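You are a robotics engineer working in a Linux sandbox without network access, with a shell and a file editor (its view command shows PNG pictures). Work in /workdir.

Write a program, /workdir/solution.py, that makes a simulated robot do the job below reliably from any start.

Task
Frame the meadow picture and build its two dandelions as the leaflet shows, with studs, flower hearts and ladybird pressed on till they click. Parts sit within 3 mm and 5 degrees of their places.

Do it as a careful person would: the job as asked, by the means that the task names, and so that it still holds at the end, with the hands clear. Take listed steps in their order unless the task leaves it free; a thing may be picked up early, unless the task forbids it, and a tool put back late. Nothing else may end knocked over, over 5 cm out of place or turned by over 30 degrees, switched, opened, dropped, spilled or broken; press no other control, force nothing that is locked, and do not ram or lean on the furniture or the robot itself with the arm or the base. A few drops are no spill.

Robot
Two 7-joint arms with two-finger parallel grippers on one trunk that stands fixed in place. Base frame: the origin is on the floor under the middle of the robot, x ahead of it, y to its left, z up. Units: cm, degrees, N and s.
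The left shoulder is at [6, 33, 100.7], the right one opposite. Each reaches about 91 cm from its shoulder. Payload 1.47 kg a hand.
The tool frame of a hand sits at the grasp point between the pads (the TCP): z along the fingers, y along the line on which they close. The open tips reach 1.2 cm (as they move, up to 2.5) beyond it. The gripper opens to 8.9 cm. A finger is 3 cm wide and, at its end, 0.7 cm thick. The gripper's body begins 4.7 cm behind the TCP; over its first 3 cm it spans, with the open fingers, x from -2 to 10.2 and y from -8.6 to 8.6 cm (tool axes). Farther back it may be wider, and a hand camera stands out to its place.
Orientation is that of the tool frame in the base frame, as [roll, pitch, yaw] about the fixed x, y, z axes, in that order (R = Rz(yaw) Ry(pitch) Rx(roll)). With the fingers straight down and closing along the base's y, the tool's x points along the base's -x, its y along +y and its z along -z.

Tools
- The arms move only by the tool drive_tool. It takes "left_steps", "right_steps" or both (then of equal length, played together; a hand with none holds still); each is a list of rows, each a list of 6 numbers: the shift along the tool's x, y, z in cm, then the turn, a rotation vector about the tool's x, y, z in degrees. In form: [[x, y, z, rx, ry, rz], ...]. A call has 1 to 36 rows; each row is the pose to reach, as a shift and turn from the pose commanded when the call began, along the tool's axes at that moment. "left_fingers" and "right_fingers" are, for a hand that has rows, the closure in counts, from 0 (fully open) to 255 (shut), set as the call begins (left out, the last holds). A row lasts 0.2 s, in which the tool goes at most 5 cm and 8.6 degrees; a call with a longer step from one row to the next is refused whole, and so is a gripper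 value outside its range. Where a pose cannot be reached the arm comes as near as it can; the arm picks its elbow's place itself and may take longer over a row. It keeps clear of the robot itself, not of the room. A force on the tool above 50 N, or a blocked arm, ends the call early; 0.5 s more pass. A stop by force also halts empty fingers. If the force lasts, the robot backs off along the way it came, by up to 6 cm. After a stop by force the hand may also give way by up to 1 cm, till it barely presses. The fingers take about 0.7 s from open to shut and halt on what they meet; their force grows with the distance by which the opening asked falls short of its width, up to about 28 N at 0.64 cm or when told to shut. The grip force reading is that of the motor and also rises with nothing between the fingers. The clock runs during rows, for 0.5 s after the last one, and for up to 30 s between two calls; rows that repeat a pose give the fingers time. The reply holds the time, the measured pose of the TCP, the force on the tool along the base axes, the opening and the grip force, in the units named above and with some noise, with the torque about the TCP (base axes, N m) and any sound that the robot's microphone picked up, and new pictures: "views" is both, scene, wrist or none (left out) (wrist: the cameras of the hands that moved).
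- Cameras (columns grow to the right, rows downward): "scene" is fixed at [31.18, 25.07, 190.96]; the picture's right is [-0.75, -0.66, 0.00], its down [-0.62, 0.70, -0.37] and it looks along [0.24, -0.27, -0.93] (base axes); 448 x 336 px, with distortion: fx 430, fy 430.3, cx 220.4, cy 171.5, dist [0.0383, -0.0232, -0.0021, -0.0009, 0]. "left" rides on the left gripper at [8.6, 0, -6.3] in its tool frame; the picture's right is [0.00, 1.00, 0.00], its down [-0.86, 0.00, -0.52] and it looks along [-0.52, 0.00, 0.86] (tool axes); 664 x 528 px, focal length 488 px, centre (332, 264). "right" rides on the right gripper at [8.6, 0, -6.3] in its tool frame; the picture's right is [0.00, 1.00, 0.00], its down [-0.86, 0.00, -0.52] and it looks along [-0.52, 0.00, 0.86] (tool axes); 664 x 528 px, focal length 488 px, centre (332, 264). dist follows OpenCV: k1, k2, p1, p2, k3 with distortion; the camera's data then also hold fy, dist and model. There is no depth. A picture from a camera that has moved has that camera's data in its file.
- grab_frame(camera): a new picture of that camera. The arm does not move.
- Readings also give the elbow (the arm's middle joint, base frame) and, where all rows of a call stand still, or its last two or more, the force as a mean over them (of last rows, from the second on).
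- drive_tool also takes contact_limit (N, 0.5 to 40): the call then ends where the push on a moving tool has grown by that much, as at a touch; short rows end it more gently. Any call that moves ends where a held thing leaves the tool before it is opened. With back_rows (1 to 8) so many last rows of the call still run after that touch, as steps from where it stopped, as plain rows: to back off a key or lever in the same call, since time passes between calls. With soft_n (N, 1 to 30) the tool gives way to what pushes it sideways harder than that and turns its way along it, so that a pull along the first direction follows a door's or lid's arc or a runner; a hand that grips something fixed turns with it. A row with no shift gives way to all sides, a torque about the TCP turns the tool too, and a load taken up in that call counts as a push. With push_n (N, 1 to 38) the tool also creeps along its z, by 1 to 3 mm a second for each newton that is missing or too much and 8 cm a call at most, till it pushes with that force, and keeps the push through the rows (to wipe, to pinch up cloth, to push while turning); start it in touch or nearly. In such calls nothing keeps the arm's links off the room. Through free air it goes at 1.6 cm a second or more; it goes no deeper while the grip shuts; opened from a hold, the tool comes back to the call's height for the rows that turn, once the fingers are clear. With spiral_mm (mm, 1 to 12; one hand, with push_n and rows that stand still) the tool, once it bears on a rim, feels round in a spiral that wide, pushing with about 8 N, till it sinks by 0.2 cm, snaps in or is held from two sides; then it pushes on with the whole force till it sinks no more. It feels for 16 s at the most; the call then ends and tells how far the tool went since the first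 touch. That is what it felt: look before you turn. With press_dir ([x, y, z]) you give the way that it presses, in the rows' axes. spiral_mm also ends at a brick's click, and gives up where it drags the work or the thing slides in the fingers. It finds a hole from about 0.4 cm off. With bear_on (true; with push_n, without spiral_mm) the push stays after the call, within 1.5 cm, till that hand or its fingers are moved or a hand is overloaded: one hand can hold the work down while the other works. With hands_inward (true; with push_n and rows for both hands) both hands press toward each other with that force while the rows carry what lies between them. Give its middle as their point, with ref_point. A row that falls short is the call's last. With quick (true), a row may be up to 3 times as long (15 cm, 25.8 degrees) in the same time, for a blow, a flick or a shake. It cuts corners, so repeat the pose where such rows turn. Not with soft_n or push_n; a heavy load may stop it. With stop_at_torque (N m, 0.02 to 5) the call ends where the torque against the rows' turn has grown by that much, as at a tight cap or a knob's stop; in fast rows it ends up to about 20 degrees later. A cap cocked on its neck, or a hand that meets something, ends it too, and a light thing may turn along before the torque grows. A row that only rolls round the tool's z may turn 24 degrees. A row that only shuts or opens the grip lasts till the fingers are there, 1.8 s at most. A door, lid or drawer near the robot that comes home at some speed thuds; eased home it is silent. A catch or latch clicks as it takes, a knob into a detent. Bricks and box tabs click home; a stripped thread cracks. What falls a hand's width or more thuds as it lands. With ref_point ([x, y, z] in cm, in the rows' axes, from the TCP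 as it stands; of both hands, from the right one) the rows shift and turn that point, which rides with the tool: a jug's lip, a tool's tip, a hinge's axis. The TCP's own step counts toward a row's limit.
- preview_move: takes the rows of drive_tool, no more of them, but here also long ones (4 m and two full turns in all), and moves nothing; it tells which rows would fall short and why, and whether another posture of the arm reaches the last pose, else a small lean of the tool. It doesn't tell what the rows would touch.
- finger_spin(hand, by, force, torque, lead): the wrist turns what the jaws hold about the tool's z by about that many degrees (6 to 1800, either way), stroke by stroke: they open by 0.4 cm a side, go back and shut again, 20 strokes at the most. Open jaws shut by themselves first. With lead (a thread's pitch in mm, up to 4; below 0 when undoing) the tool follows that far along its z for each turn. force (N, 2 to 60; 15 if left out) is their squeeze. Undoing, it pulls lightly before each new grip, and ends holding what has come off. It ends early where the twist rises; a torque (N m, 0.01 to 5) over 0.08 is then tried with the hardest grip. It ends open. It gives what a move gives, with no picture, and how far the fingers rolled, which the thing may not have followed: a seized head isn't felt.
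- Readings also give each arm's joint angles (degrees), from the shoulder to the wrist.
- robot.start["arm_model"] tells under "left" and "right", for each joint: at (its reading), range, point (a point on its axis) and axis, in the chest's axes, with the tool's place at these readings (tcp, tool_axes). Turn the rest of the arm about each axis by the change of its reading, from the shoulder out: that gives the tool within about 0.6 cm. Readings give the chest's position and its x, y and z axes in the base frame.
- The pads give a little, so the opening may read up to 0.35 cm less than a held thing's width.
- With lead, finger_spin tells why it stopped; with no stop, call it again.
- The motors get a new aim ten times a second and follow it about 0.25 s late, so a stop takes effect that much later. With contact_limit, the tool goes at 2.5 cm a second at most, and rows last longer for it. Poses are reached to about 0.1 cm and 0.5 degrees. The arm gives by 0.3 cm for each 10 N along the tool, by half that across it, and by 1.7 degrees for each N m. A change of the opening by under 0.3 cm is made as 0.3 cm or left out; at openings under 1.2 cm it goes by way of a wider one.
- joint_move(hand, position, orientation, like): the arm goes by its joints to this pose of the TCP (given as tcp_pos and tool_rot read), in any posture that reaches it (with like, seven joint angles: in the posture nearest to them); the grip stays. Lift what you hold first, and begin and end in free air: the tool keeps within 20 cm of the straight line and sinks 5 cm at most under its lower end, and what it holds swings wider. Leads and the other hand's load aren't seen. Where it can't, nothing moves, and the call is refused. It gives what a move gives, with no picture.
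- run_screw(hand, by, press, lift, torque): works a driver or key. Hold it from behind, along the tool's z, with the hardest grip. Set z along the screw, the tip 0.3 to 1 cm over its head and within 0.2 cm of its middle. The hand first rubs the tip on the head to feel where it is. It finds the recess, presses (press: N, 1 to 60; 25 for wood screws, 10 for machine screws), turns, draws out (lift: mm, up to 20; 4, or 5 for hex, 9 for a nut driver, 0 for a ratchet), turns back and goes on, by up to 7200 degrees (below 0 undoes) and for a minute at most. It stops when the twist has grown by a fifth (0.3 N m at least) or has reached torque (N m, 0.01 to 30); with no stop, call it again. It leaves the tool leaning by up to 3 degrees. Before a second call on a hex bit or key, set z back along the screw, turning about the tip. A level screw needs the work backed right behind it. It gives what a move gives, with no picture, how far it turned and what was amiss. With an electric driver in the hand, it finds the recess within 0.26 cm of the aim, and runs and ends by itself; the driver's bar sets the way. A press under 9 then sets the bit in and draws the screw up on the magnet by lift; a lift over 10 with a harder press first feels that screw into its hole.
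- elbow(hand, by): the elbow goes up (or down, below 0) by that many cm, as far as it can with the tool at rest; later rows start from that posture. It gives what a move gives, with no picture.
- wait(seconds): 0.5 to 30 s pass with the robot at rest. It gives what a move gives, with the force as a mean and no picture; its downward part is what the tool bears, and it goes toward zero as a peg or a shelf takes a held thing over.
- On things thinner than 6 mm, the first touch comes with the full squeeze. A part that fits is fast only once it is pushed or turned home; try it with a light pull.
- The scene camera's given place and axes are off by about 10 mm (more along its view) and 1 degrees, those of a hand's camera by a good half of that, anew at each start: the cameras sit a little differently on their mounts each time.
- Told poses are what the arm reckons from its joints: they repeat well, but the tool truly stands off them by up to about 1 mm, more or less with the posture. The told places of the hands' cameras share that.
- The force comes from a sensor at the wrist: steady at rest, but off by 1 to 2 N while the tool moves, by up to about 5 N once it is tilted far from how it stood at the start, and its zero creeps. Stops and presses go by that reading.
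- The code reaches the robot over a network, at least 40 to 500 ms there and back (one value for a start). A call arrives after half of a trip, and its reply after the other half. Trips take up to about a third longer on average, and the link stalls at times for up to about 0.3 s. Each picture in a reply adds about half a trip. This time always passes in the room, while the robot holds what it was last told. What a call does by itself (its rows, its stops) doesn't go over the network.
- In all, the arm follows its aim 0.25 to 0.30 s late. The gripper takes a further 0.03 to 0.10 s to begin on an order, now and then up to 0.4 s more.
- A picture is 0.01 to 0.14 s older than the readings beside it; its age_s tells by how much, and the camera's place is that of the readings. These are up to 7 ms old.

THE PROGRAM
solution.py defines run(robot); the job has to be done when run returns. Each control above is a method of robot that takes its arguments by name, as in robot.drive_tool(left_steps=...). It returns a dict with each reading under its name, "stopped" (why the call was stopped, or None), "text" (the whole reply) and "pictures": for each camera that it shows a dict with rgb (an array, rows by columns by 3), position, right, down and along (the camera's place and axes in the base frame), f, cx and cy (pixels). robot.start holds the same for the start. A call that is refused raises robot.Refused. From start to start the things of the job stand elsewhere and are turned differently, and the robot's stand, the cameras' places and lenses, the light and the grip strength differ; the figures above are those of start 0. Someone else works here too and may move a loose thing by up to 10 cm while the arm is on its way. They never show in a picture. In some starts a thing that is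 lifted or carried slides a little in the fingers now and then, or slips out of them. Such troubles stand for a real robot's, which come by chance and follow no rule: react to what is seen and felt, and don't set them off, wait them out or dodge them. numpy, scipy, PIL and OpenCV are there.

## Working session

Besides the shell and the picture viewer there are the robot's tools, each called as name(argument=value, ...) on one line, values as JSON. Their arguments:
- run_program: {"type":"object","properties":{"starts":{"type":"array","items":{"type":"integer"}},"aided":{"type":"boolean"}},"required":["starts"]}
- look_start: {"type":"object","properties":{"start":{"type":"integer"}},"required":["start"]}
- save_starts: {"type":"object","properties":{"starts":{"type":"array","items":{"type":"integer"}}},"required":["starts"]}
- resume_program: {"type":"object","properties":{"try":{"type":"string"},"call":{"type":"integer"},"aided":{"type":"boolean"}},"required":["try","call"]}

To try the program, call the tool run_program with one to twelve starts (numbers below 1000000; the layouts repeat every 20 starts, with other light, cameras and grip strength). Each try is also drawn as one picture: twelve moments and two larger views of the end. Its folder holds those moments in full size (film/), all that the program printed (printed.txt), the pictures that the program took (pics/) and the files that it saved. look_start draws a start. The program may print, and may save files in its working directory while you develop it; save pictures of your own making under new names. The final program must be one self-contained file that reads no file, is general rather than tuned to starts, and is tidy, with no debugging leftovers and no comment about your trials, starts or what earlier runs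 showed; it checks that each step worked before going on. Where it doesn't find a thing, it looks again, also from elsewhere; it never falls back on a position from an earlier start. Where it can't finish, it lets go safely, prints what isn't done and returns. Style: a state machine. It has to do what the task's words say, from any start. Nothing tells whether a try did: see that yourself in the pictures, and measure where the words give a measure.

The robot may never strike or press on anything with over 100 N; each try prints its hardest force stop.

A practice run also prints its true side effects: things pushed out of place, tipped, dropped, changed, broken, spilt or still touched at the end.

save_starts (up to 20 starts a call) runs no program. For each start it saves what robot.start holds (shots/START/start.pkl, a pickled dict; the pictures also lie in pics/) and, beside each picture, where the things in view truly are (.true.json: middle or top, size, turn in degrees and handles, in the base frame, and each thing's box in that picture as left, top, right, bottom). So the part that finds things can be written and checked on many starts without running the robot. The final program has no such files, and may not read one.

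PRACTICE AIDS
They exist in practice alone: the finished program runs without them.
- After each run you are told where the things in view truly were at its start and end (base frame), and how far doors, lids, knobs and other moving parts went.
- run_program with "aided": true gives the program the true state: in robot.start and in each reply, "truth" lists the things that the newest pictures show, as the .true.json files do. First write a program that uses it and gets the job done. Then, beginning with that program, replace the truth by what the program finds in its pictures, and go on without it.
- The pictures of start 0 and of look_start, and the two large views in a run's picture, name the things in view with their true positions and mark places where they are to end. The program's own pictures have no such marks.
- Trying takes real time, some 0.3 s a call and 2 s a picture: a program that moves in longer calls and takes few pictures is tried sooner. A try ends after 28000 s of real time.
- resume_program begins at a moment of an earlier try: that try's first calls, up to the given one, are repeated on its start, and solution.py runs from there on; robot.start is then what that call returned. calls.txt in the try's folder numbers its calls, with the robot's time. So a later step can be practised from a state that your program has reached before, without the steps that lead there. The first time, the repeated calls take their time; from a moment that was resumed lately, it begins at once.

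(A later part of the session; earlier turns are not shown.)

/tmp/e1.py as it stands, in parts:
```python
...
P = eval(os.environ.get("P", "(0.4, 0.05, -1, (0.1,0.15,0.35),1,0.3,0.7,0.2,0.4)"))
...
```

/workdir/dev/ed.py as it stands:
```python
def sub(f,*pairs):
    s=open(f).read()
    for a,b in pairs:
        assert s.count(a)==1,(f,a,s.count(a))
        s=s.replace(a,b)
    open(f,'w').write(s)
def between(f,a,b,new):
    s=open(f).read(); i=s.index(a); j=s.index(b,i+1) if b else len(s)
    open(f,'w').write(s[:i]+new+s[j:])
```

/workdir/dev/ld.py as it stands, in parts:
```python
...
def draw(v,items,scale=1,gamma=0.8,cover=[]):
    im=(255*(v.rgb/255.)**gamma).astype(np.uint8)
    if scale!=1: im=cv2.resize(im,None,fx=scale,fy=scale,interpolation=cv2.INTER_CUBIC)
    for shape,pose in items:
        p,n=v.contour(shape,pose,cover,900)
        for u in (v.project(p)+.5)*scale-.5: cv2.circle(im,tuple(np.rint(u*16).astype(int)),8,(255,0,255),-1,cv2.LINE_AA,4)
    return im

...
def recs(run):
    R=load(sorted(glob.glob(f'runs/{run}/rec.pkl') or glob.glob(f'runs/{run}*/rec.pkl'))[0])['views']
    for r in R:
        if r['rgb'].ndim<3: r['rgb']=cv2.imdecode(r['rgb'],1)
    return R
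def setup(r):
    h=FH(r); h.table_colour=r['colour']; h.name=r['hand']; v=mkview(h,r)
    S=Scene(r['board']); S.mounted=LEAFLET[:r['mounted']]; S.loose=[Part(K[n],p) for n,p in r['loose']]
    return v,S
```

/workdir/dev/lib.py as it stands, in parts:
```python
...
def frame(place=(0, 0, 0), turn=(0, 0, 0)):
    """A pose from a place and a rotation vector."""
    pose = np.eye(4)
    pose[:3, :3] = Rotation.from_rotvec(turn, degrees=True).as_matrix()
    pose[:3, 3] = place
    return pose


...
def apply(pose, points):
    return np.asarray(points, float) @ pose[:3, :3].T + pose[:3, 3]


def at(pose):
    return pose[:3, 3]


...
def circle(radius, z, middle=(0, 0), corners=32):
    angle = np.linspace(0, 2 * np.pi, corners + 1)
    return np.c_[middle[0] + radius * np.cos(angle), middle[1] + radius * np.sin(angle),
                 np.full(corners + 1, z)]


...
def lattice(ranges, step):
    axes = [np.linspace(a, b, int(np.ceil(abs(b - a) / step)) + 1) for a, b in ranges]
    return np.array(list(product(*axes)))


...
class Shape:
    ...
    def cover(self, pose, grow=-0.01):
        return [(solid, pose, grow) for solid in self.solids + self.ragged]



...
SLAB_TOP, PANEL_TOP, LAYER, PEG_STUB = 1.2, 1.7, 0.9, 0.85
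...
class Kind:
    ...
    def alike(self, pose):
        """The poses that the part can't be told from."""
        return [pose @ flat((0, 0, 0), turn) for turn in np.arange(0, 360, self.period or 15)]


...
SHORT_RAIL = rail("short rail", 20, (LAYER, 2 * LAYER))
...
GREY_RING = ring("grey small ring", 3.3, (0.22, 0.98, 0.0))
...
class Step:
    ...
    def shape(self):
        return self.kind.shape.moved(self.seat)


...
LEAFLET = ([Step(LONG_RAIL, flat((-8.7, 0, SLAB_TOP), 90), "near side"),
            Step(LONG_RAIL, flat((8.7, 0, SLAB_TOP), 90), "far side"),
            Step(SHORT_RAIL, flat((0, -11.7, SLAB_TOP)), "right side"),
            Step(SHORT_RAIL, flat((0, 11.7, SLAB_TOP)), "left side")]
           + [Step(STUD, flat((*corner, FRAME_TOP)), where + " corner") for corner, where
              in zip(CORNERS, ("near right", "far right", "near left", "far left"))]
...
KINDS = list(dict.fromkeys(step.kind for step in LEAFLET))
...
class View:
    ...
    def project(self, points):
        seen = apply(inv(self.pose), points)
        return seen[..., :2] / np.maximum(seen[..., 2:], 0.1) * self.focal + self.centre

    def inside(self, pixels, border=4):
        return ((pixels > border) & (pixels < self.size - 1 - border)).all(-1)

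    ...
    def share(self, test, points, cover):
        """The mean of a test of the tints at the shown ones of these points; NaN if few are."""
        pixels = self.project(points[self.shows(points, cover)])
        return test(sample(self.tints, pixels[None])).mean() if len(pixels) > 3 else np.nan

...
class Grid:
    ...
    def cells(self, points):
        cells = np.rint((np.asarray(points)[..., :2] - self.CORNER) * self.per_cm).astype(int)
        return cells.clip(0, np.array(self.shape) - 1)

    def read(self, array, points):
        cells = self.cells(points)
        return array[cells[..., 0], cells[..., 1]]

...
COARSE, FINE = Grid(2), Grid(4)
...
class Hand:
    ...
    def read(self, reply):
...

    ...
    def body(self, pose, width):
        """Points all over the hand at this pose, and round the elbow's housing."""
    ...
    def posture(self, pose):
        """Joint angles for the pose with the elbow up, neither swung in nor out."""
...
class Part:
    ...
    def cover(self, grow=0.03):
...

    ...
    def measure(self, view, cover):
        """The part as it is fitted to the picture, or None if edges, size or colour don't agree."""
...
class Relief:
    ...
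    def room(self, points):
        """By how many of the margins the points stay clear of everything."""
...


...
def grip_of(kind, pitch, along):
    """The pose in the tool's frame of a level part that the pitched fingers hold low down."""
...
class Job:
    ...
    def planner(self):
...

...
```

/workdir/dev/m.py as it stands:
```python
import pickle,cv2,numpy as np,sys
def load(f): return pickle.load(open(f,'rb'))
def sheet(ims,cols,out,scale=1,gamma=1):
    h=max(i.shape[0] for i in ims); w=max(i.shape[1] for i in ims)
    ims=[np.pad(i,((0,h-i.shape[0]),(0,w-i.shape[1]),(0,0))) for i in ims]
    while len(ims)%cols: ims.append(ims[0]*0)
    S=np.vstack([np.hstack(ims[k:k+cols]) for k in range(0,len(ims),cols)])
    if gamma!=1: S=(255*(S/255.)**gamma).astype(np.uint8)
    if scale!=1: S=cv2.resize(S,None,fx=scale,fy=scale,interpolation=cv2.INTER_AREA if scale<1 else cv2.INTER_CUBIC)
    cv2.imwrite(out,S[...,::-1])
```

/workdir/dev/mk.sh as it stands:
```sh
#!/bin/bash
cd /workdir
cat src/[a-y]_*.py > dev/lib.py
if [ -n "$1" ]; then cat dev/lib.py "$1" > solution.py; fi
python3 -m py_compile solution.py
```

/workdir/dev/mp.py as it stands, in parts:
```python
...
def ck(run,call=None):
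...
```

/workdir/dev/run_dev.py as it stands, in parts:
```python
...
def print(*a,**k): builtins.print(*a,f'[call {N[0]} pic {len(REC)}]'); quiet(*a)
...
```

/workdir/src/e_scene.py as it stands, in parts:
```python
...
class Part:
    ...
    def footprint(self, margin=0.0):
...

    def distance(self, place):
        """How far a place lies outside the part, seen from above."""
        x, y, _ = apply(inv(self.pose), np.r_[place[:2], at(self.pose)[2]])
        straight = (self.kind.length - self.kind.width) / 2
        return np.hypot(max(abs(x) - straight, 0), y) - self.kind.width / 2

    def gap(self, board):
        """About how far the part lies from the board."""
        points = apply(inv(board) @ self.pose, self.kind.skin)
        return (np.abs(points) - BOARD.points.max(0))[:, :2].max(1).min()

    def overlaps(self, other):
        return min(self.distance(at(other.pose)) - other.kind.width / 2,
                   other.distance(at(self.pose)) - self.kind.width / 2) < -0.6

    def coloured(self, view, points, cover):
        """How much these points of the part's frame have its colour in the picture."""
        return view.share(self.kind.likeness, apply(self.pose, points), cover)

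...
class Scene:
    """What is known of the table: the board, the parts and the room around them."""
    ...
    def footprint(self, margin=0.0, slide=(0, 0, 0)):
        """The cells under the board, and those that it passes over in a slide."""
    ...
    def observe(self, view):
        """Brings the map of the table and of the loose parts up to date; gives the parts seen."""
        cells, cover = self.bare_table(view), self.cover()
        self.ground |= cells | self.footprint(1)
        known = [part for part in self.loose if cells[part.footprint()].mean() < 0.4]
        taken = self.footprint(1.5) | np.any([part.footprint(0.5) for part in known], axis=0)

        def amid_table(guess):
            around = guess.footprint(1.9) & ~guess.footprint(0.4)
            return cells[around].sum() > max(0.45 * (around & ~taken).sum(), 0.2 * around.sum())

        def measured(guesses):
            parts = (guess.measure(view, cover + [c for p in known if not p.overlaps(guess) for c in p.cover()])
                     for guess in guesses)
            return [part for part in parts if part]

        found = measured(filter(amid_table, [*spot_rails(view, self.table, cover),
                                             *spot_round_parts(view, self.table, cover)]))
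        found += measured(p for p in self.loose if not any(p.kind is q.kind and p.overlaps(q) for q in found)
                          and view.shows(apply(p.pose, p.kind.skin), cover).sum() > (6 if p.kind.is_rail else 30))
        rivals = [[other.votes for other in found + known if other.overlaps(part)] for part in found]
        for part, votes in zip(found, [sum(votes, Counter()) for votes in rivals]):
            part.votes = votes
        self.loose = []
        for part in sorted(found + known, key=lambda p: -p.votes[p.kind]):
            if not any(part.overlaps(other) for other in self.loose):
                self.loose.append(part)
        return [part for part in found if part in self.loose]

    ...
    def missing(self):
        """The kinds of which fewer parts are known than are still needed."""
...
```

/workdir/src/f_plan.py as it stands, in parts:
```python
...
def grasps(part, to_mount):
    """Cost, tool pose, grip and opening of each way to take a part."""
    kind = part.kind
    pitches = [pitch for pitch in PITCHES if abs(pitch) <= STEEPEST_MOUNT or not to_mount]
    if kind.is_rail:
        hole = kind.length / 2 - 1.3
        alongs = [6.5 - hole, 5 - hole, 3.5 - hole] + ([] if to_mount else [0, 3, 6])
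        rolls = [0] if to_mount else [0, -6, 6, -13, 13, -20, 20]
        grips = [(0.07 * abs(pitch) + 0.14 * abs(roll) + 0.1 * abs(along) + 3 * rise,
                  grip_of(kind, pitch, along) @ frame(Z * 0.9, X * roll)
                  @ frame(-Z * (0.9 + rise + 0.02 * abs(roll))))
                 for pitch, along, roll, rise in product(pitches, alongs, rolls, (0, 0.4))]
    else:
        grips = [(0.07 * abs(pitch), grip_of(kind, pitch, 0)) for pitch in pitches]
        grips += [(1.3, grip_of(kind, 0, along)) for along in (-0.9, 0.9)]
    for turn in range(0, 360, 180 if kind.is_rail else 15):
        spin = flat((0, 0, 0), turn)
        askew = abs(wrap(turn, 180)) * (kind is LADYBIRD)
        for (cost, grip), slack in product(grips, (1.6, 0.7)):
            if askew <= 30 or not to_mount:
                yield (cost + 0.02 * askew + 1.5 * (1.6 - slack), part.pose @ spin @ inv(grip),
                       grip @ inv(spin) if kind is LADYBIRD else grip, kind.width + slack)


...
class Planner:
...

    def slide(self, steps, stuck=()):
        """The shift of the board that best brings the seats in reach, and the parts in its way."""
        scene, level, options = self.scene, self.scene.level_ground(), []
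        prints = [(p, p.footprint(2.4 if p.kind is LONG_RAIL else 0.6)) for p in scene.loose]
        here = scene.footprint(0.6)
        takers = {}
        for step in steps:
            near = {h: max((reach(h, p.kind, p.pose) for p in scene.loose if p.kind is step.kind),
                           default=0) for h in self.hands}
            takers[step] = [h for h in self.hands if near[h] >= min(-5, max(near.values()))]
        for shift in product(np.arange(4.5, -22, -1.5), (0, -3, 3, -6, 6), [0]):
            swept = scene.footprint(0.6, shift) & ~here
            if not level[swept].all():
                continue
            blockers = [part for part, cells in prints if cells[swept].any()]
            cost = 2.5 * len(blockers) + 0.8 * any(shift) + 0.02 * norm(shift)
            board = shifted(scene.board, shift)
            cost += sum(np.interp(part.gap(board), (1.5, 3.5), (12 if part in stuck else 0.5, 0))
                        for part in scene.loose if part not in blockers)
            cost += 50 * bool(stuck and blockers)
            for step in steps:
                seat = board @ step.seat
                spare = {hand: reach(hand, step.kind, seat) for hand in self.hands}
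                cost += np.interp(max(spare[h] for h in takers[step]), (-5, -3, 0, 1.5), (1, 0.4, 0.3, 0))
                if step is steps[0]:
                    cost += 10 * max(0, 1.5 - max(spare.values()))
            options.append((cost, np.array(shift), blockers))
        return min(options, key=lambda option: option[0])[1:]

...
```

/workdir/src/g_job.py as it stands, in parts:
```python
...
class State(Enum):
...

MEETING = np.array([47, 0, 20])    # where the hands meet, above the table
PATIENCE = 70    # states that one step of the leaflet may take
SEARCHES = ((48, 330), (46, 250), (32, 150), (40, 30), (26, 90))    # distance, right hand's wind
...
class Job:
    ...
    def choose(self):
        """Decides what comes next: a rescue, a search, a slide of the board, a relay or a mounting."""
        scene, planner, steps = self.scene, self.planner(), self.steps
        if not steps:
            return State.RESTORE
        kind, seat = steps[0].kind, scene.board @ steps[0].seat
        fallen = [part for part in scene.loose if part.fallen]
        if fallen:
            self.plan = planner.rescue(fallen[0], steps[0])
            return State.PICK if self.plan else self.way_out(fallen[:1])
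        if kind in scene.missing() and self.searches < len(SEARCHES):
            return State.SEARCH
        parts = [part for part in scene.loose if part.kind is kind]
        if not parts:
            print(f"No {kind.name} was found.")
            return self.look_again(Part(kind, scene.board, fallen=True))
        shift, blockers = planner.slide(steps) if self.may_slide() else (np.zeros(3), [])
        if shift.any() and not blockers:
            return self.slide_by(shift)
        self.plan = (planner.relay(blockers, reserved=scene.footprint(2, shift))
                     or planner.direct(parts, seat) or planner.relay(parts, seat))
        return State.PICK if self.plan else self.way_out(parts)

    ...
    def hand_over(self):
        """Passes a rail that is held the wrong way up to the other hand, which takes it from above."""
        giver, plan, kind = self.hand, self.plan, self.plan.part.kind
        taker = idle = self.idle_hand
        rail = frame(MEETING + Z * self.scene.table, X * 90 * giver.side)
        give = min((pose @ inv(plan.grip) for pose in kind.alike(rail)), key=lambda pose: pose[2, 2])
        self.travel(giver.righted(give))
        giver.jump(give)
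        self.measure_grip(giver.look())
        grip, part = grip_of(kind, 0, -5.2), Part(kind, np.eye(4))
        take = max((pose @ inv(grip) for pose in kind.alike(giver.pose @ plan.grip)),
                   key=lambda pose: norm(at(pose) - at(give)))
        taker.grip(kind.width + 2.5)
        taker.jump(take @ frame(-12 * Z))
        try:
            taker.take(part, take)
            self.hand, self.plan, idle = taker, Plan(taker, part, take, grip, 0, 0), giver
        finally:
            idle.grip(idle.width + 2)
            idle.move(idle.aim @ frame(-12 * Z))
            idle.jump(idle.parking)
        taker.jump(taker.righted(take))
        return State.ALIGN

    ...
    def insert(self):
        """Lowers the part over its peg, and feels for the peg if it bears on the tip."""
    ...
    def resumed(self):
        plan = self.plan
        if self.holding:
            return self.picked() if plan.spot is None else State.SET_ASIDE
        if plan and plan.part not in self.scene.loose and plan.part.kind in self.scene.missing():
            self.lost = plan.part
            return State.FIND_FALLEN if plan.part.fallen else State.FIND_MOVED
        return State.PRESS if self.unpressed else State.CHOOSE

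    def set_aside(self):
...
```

View /workdir/v/s1.png

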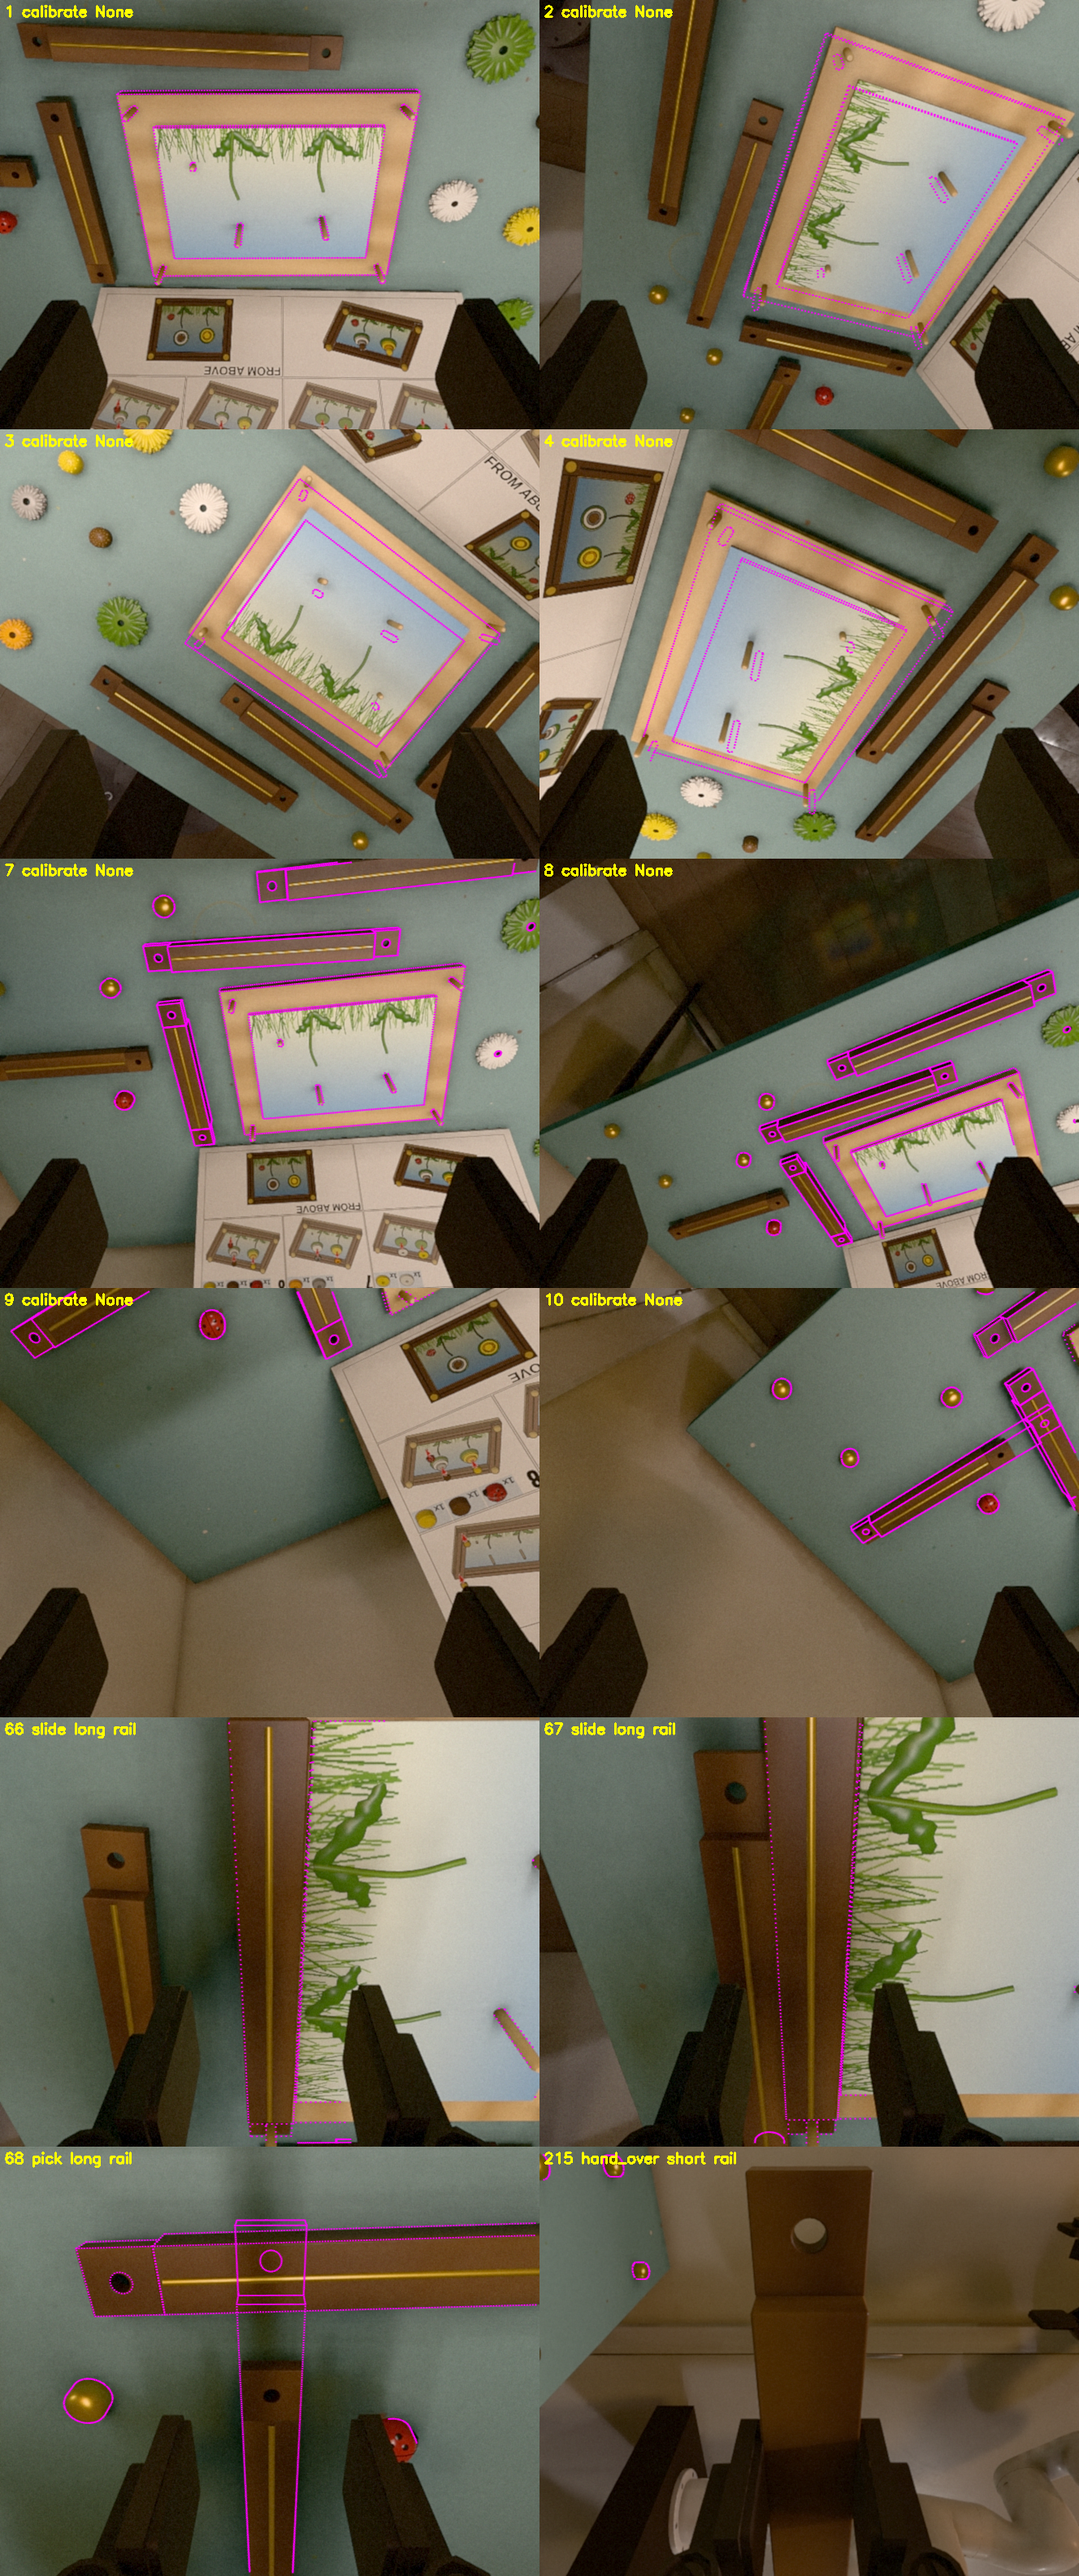

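```bash
cd /workdir && export OMP_NUM_THREADS=1 OPENBLAS_NUM_THREADS=1 && cat > dev/t41.py <<'E'
from mp import *
job=ck('037_start5',845); sc=job.scene
x,y=FINE.xy[sc.ground].T; print('table y',y.min(),y.max(),'x',x.min(),x.max())
def joints_xyz(h,j):
    pose=frame(h.chest); out=[]
    for point,axis,angle in zip(h.model['point'],h.model['axis'],j-h.model['at']):
        out.append(apply(pose,point).round(0)); pose=pose@frame(point,np.multiply(axis,angle))@frame(np.negative(point))
    return np.array(out).astype(int).tolist()
for my in (0,8):
  for gi in (0,1):
    giver,taker=job.hands[gi],job.hands[1-gi]
    rail=frame(np.array([47,my,20])+Z*sc.table,X*90*giver.side)
    for pose in SHORT_RAIL.alike(rail):
        take=pose@inv(grip_of(SHORT_RAIL,0,-5.2)); back=take@frame(-12*Z); j=taker.posture(back)
        print(my,taker.name,at(take).round(1),take[:3,0].round(1),j.round(),joints_xyz(taker,j),job.planner().relief().room(taker.body(back,5)))
E
python3 dev/t41.py; grep -h "leant" runs/*/log.txt | wc -l;  grep -l "leant" runs/*/log.txt; grep -c HAND_OVER runs/*/log.txt | grep -v ":0"
```

```text
table y -47.75 74.75 x 39.25 99.75
0 left [41.8  3.2 94. ] [-1.  0.  0.] [-12.  12.   0. 142.  79.  95. 116.] [[6, 33, 101], [6, 33, 101], [12, 34, 129], [17, 35, 128], [39, 40, 101], [39, 40, 101], [42, 30, 94]] 3
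0 left [52.2  3.2 94. ] [ 1. -0.  0.] [ -9.  26.   0. 121.  82.  95. -57.] [[6, 33, 101], [6, 33, 101], [18, 35, 127], [23, 36, 125], [48, 40, 100], [48, 40, 100], [52, 30, 94]] 3
0 right [41.8 -3.2 94. ] [-1.  0.  0.] [-12.  12.   0. 142.  79.  95. 116.] [[6, -33, 101], [6, -33, 101], [12, -34, 129], [17, -35, 128], [39, -40, 101], [39, -40, 101], [42, -30, 94]] 0
0 right [52.2 -3.2 94. ] [ 1. -0. -0.] [ -9.  26.   0. 121.  82.  95. -57.] [[6, -33, 101], [6, -33, 101], [19, -35, 127], [23, -36, 125], [48, -40, 100], [48, -40, 100], [52, -30, 94]] 0
8 left [41.8 11.2 94. ] [-1.  0.  0.] [-25.  16.   0. 137.  68. 101. 116.] [[6, 33, 101], [6, 33, 101], [13, 36, 129], [18, 38, 128], [39, 48, 101], [39, 48, 101], [42, 38, 94]] 3
8 left [52.2 11.2 94. ] [ 1. -0.  0.] [-20.  28.   0. 117.  74. 101. -57.] [[6, 33, 101], [6, 33, 101], [19, 38, 126], [23, 39, 124], [48, 48, 100], [48, 48, 100], [52, 38, 94]] 3
8 right [41.8  4.8 94. ] [-1.  0.  0.] [  2.  11.   0. 143.  92.  89. 116.] [[6, -33, 101], [6, -33, 101], [12, -33, 129], [17, -33, 128], [39, -32, 101], [39, -32, 101], [42, -22, 94]] 3
8 right [52.2  4.8 94. ] [ 1. -0. -0.] [  1.  25.   0. 122.  91.  89. -57.] [[6, -33, 101], [6, -33, 101], [18, -33, 127], [23, -33, 125], [48, -32, 100], [48, -32, 100], [52, -22, 94]] 3
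13
runs/029_start15/log.txt
runs/034_start3/log.txt
runs/034_start4/log.txt
runs/036_start4/log.txt
runs/037_start5/log.txt
runs/034_start4/log.txt:1
runs/034_start6/log.txt:2
runs/036_start14/log.txt:1
runs/036_start4/log.txt:1
runs/036_start6/log.txt:1
runs/036_start9/log.txt:1
runs/037_start18/log.txt:2
runs/037_start5/log.txt:6
runs/037_start7/log.txt:1
```

View /workdir/runs/037_start5/film.png

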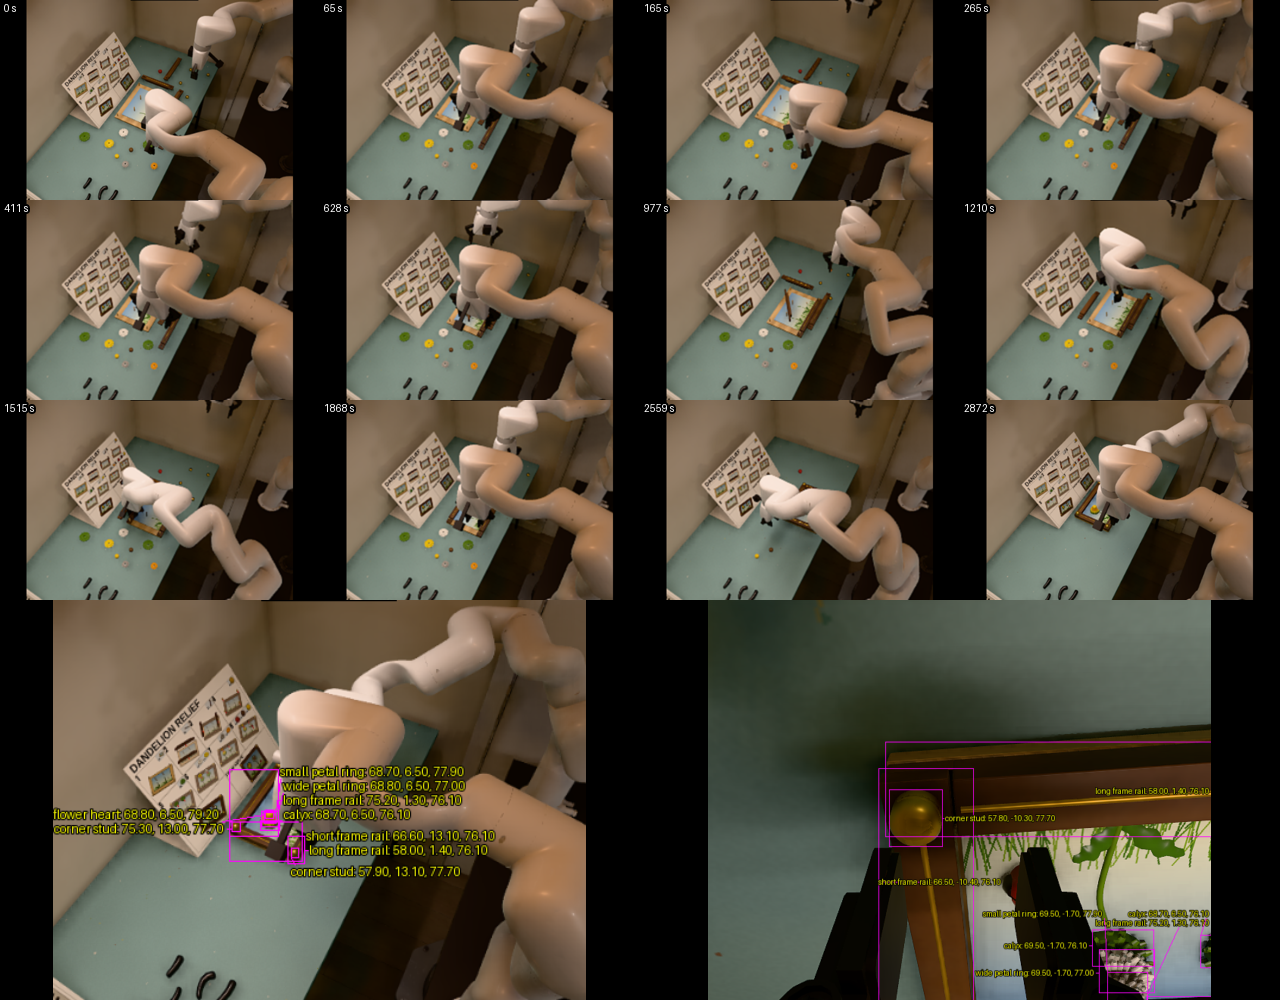

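```bash
cd /workdir && for r in 029_start15 034_start3 034_start4; do echo == $r; grep -v "^    \(grip\|width\|board\|pegs\|check\|touch\|insert\|fallen\|way\|cal\|LOST\)" runs/$r/log.txt | grep -B3 -A1 leant | cut -c1-220; done
```

```text
== 029_start15
SET_ASIDE | call 150 pic 10 t 401 
SAMPLE long rail 10 long frame rail [43.9, 51.0, 75.3] tilt 90 yaw -90.0
calyx left lean 30 cost 6.3 ('[72.0, 39.0, 74.03]', '70.0') 1.3s
    # 189 drive_tool None [('left hand out of reach, approached as far as the arm can', 'row 33 (row 33: joint 2, 5 at its end (1 is at the shoulder); short by 0.4 cm and 1.0 degrees)'), ('the left wrist leant on somethi
trouble the arm fell short
    # 190 drive_tool None [('the left wrist leant on something, up to 44 N', '')]
    # 191 drive_tool None [('the left wrist leant on something, up to 43 N', '')]
trouble the arm fell short
grey small ring left lean 14 cost 8.0 ('[68.0, 39.0, 74.03]', '70.0') 1.2s
    # 210 drive_tool stopped in row 32 (left hand): the arm was blocked (hand on something outside); the commanded pose is now the measured one [('the left wrist leant on something, up to 58 N', '')]
trouble stopped in row 32 (left hand): the arm was blocked (hand on something outside); the commanded pose is now the measured one
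    # 211 drive_tool None [('the left wrist leant on something, up to 17 N', '')]
brown heart right lean 45 cost 7.8 ('[46.0, 21.0, 74.03]', '14.0') 0.9s
--
stud right lean 14 cost 4.0 ('[68.0, -23.0, 74.0]', '70.0') 0.3s
SAMPLE stud 25 corner stud [66.1, -23.6, 74.7] tilt 180 yaw 105.0
yellow heart left lean 0 cost 5.1 ('[68.0, 39.0, 74.03]', '70.0') 0.7s
    # 300 drive_tool stopped in row 26 (left hand): the arm was blocked (forearm on something outside); the commanded pose is now the measured one [('the left forearm leant on something, up to 55 N', '')]
trouble stopped in row 26 (left hand): the arm was blocked (forearm on something outside); the commanded pose is now the measured one
== 034_start3
PICK long rail [46.6 -1.7] right wind 228 lean 0 cost 3.9 spot None | call 102 pic 29 t 224 real 157
PICK short rail [ 68.6 -21.7] right wind 182 lean 0 cost 1.6 spot None | call 127 pic 34 t 272 real 179
PICK short rail [ 78.5 -34. ] right wind 330 lean 0 cost 5.8 spot None | call 145 pic 39 t 305 real 200
    # 155 drive_tool stopped in row 8 (right hand): the arm was blocked (forearm on something outside); the commanded pose is now the measured one [('the right forearm leant on something, up to 22 N', '')]
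ALIGN: test drop of short rail
== 034_start4
SLIDE | call 175 pic 40 t 416 [-15.0, 0.0, 0.0]
    slid [0.12, -0.07, -0.02] 0.05
PICK long rail [ 66. -39.] right wind 185 lean 0 cost 7.1 spot None | call 195 pic 42 t 460 real 261
    # 218 drive_tool stopped in row 5 (right hand): the arm was blocked (forearm on something outside); the commanded pose is now the measured one [('the right forearm leant on something, up to 54 N', '')]
ALIGN: test drop of long rail
```

```bash
cd /workdir && export OMP_NUM_THREADS=1 OPENBLAS_NUM_THREADS=1 && python3 - <<'E'
import sys; sys.path.insert(0,'dev')
from ed import *
f='src/e_scene.py'
between(f,"    def distance(self, place)","    def gap(self",'''    def spine(self):
        """Points along the middle line of its underside."""
        straight = max(self.kind.length / 2 - self.kind.width, 0) * self.kind.is_rail
        return apply(self.pose, lattice([(-straight, straight), (0, 0), (0, 0)], 0.25))

    def absent(self, bare):
        """Whether these cells of bare table show that it can't lie there."""
        return bare[self.footprint()].mean() > 0.4 or FINE.read(bare, self.spine()).sum() > 3

''')
between(f,"    def overlaps(self, other)","    def coloured(self",'''    def overlaps(self, other):
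        apart = norm(self.spine()[:, None, :2] - other.spine()[:, :2], axis=2).min()
        return apart < (self.kind.width + other.kind.width) / 2 - 0.6

''')
sub(f,("if cells[part.footprint()].mean() < 0.4]","if not part.absent(cells)]"),
("            return [part for part in parts if part]","            return [part for part in parts if part and not part.absent(cells)]"))
f='src/f_plan.py'
sub(f,("in product(pitches, alongs, rolls, (0, 0.4))]","in product(pitches, alongs, rolls, (0, 0.4))\n                 if abs(roll) < 10 or not rise]"),
('''    def slide(self, steps''','''    def meeting(self, plan, taker):
        """The pose in which a hand best holds out a rail, its top toward the other hand."""
        giver, kind, ways = plan.hand, plan.part.kind, []
        for y in (0, 5, -5, 10, -10):
            rails = kind.alike(frame((47, y, self.scene.table + 20), X * 90 * giver.side))
            give = min((rail @ inv(plan.grip) for rail in rails), key=lambda pose: pose[2, 2])
            poses = [(giver, give)] + [(taker, rail @ inv(grip_of(kind, 0, 0))) for rail in rails]
            room = min(self.relief().room(hand.body(pose @ frame(-16 * Z), 5)) for hand, pose in poses)
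            ways.append((room, give))
        return max(ways, key=lambda way: way[0])[1]

    def slide(self, steps'''))
f='src/g_job.py'
sub(f,("MEETING = np.array([47, 0, 20])    # where the hands meet, above the table\n",""),
("""        rail = frame(MEETING + Z * self.scene.table, X * 90 * giver.side)
        give = min((pose @ inv(plan.grip) for pose in kind.alike(rail)), key=lambda pose: pose[2, 2])
""","""        give = self.planner().meeting(plan, taker)
"""),
("""        scene, planner, steps = self.scene, self.planner(), self.steps
        if not steps:""","""        scene, planner, steps = self.scene, self.planner(), self.steps
        self.plan = None
        if not steps:"""),
("""        if plan and plan.part not in self.scene.loose and plan.part.kind in self.scene.missing():
            self.lost = plan.part
            return State.FIND_FALLEN if plan.part.fallen else State.FIND_MOVED
        return State.PRESS if self.unpressed else State.CHOOSE
""","""        if self.unpressed:
            return State.PRESS
        if plan is None or plan.part in self.scene.loose:
            return State.CHOOSE
        self.lost = plan.part
        return State.FIND_FALLEN if plan.part.fallen or len(self.failures) > 2 else State.FIND_MOVED
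"""))
E
grep -n "\.distance(" src/*.py; dev/mk.sh; cat > dev/t42.py <<'E'
# replays the mapping of runs and compares with the known parts at the first choose
from ld import *
import multiprocessing as mpr
cv2.setNumThreads(1)
def one(run):
    R=recs(run); cal=[r for r in R if r['state'] in('calibrate','search')]; first=next(i for i,r in enumerate(R) if r['state'] not in('find_board','calibrate','search'))
    err={r['hand']:r for r in R[:first]}; S=Scene(R[first]['board']); log=[]
    for i,r in enumerate(R[:first]):
        if r['state']=='find_board' or r['width']<8 or at(r['told'])[2]<101: continue
        r=dict(r,err=err[r['hand']]['err'],colour=err[r['hand']]['colour']); v,_=setup(r); S.observe(v)
    c=Counter(p.kind for p in S.loose); need=Counter(s.kind for s in LEAFLET)
    return run,{k.name:c[k]-need[k] for k in KINDS if c[k]!=need[k]}
runs=sys.argv[1:]
with mpr.Pool(2) as P:
    for r in P.imap(one,runs): print(*r,flush=True)
E
timeout 570 python3 dev/t42.py 037_start5 037_start2 037_start7 037_start11 037_start13 037_start18 036_start1 036_start4 036_start6 036_start9
```

```text
037_start5 {'grey small ring': 1, 'brown heart': 2}
037_start2 {}
037_start7 {}
037_start11 {}
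037_start13 {'brown heart': 1}
037_start18 {}
036_start1 {}
036_start4 {}
036_start6 {}
036_start9 {}
```

```bash
cd /workdir && export OMP_NUM_THREADS=1 OPENBLAS_NUM_THREADS=1 && cat > dev/t43.py <<'E'
from ld import *
for run in sorted(glob.glob('runs/'+sys.argv[1]+'_start*')):
    fs=sorted(glob.glob(run+'/ck_*.pkl'),key=lambda f:int(f.split('_')[-1][:-4])); out={}
    for f in fs:
        d=load(f); c=Counter(n for n,p in d['loose']); need=Counter(s.kind.name for s in LEAFLET[d['mounted']:])
        for n in c:
            if c[n]>need[n]: out.setdefault(n,(f.split('_')[-1],[at(p)[:2].round().tolist() for m,p in d['loose'] if m==n]))
    if out: print(run,out)
E
python3 dev/t43.py '03[0-7]'
```

```text
runs/033_start10 {'grey small ring': ('66.pkl', [[47.0, 17.0], [49.0, 66.0]])}
runs/033_start17 {'grey small ring': ('70.pkl', [[44.0, 14.0], [81.0, 56.0]])}
runs/033_start19 {'grey small ring': ('66.pkl', [[51.0, 17.0], [80.0, 56.0]])}
runs/034_start1 {'grey small ring': ('363.pkl', [[75.0, 25.0], [69.0, 67.0]])}
runs/034_start3 {'grey small ring': ('73.pkl', [[60.0, 22.0], [81.0, 16.0]])}
runs/034_start4 {'grey small ring': ('74.pkl', [[64.0, 35.0], [65.0, 71.0]])}
runs/036_start11 {'grey small ring': ('67.pkl', [[75.0, 11.0], [80.0, 10.0]])}
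runs/036_start14 {'grey small ring': ('65.pkl', [[77.0, 32.0], [49.0, 71.0]])}
runs/037_start11 {'grey small ring': ('67.pkl', [[75.0, 11.0], [80.0, 56.0]])}
runs/037_start5 {'long rail': ('195.pkl', [[53.0, -5.0], [47.0, 7.0], [64.0, -28.0]]), 'grey small ring': ('195.pkl', [[58.0, 35.0], [74.0, 72.0]]), 'brown heart': ('535.pkl', [[60.0, 27.0], [48.0, 7.0]])}
```

```bash
cd /workdir && export OMP_NUM_THREADS=1 OPENBLAS_NUM_THREADS=1 && cat > dev/t44.py <<'E'
from ld import *
import multiprocessing as mpr
cv2.setNumThreads(1)
C=[('033_start10',49,66),('033_start17',81,56),('033_start19',80,56),('034_start1',69,67),('034_start3',81,16),('034_start4',65,71),('036_start11',80,10),('036_start14',49,71),('037_start11',80,56),('037_start5',74,72)]
def one(c):
    run,x,y=c; R=recs(run); has=lambda r:[p for n,p in (r['loose'] or []) if n=='grey small ring' and norm(at(p)[:2]-(x,y))<1.5]
    i=next(i for i,r in enumerate(R) if has(r)); pose=has(R[i])[0]; last=[r for r in R if r['hand']==R[i-1]['hand']][-1]; best=None
    for j in range(max(1,i-6),i):
        if R[j]['hand']!=R[i-1]['hand']: continue
        v,S=setup(dict(R[j],err=last['err'],colour=last['colour'])); u=v.project(at(pose))
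        if v.inside(u):
            q=Part(GREY_RING,pose,Counter({GREY_RING:1})).measure(v,[])
            if q: best=(j,v,u,q)
    if not best: return np.zeros((300,300,3),np.uint8),run
    j,v,u,q=best; im=cv2.getRectSubPix(draw(v,[(GREY_RING.shape,q.pose)]),(150,150),tuple(map(float,u)))
    return cv2.resize(im,(300,300)),f'{run} {j} {np.round(q.support,2)} dist {norm(at(v.pose)-at(pose)):.0f}'
with mpr.Pool(2) as P: res=P.map(one,C)
for r in res: print(r[1])
cv2.imwrite('v/s1.png',np.vstack([np.hstack([r[0] for r in res[i:i+5]]) for i in (0,5)])[...,::-1])
E
python3 dev/t44.py
```

```text
033_start10
033_start17 21 [0.78 0.76 0.82] dist 74
033_start19
034_start1 60 [0.73 0.87 0.64] dist 64
034_start3 21 [0.62 0.94 0.76] dist 63
034_start4
036_start11
036_start14
037_start11
037_start5
```

View /workdir/v/s1.png

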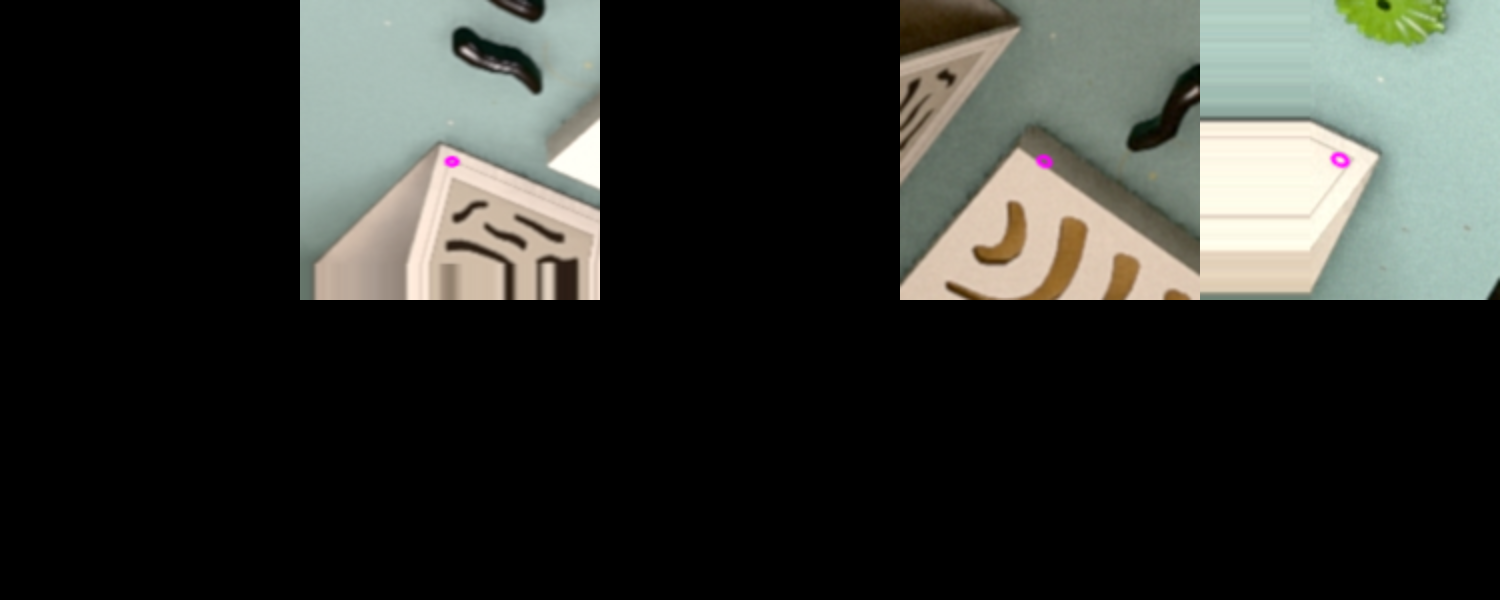

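```bash
cd /workdir && export OMP_NUM_THREADS=1 OPENBLAS_NUM_THREADS=1 && cat > dev/t45.py <<'E'
from ld import *
import multiprocessing as mpr
cv2.setNumThreads(1)
def one(run):
    R=recs(run); first=next(i for i,r in enumerate(R) if r['state'] not in('find_board','calibrate','search')); out=[]
    err={r['hand']:r for r in R[:first]}
    for i,r in enumerate(R):
        if r['state'] not in('calibrate','pick') or r['width']<3 or (i<first and at(r['told'])[2]<101) or r['grip'] is not None: continue
        v,S=setup(dict(R[first] if i<first else r,**{k:r[k] for k in('rgb','told','width','f','mount','hand')},err=err[r['hand']]['err'],colour=err[r['hand']]['colour']))
        for p in S.loose:
            if p.kind.shape.solids or not v.inside(v.project(at(p.pose))): continue
            p.votes[p.kind]=1; q=p.measure(v,S.cover())
            if q:
                L=lambda rad: v.share(lambda t:t[...,2],apply(q.pose,circle(rad,LAYER)),[])
                out.append((p.kind.name,round(L(.7)-L(.15),2),round(norm(at(v.pose)-at(p.pose))),run,at(p.pose)[:2].round().tolist()))
    return out
with mpr.Pool(2) as P: res=sum(P.map(one,['033_start17','034_start1','034_start3','036_start11','036_start14','037_start11','037_start5','037_start13','037_start18','033_start10']),[])
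for k in set(r[0] for r in res):
    rs=sorted((r for r in res if r[0]==k and r[1]==r[1]),key=lambda r:r[1]); print(k,len(rs),'median',rs[len(rs)//2][1]); [print('   ',*r[1:]) for r in rs[:9 if 'grey' in k else 3]]
E
python3 dev/t45.py
```

```text
white wide ring 81 median 1.33
    0.57 65 037_start5 [68.0, 20.0]
    0.64 54 037_start18 [46.0, 16.0]
    0.65 67 034_start3 [55.0, 36.0]
grey small ring 101 median 1.32
    -0.04 63 034_start3 [81.0, 16.0]
    0.04 74 033_start17 [81.0, 56.0]
    0.29 79 036_start14 [77.0, 32.0]
    0.54 76 034_start1 [75.0, 25.0]
    0.62 66 037_start5 [58.0, 35.0]
    0.69 59 037_start5 [58.0, 35.0]
    0.81 62 034_start3 [60.0, 22.0]
    0.81 70 036_start11 [75.0, 11.0]
    0.81 70 037_start11 [75.0, 11.0]
calyx 173 median 1.12
    0.3 81 037_start5 [84.0, 31.0]
    0.46 70 033_start17 [73.0, 10.0]
    0.51 74 033_start10 [61.0, 36.0]
yellow wide ring 77 median 1.04
    0.36 80 033_start17 [81.0, 22.0]
    0.42 71 037_start5 [71.0, 29.0]
    0.48 75 034_start1 [66.0, 33.0]
orange small ring 98 median 1.25
    0.61 77 037_start18 [77.0, 27.0]
    0.65 66 036_start14 [85.0, 27.0]
    0.7 63 033_start17 [55.0, 23.0]
```

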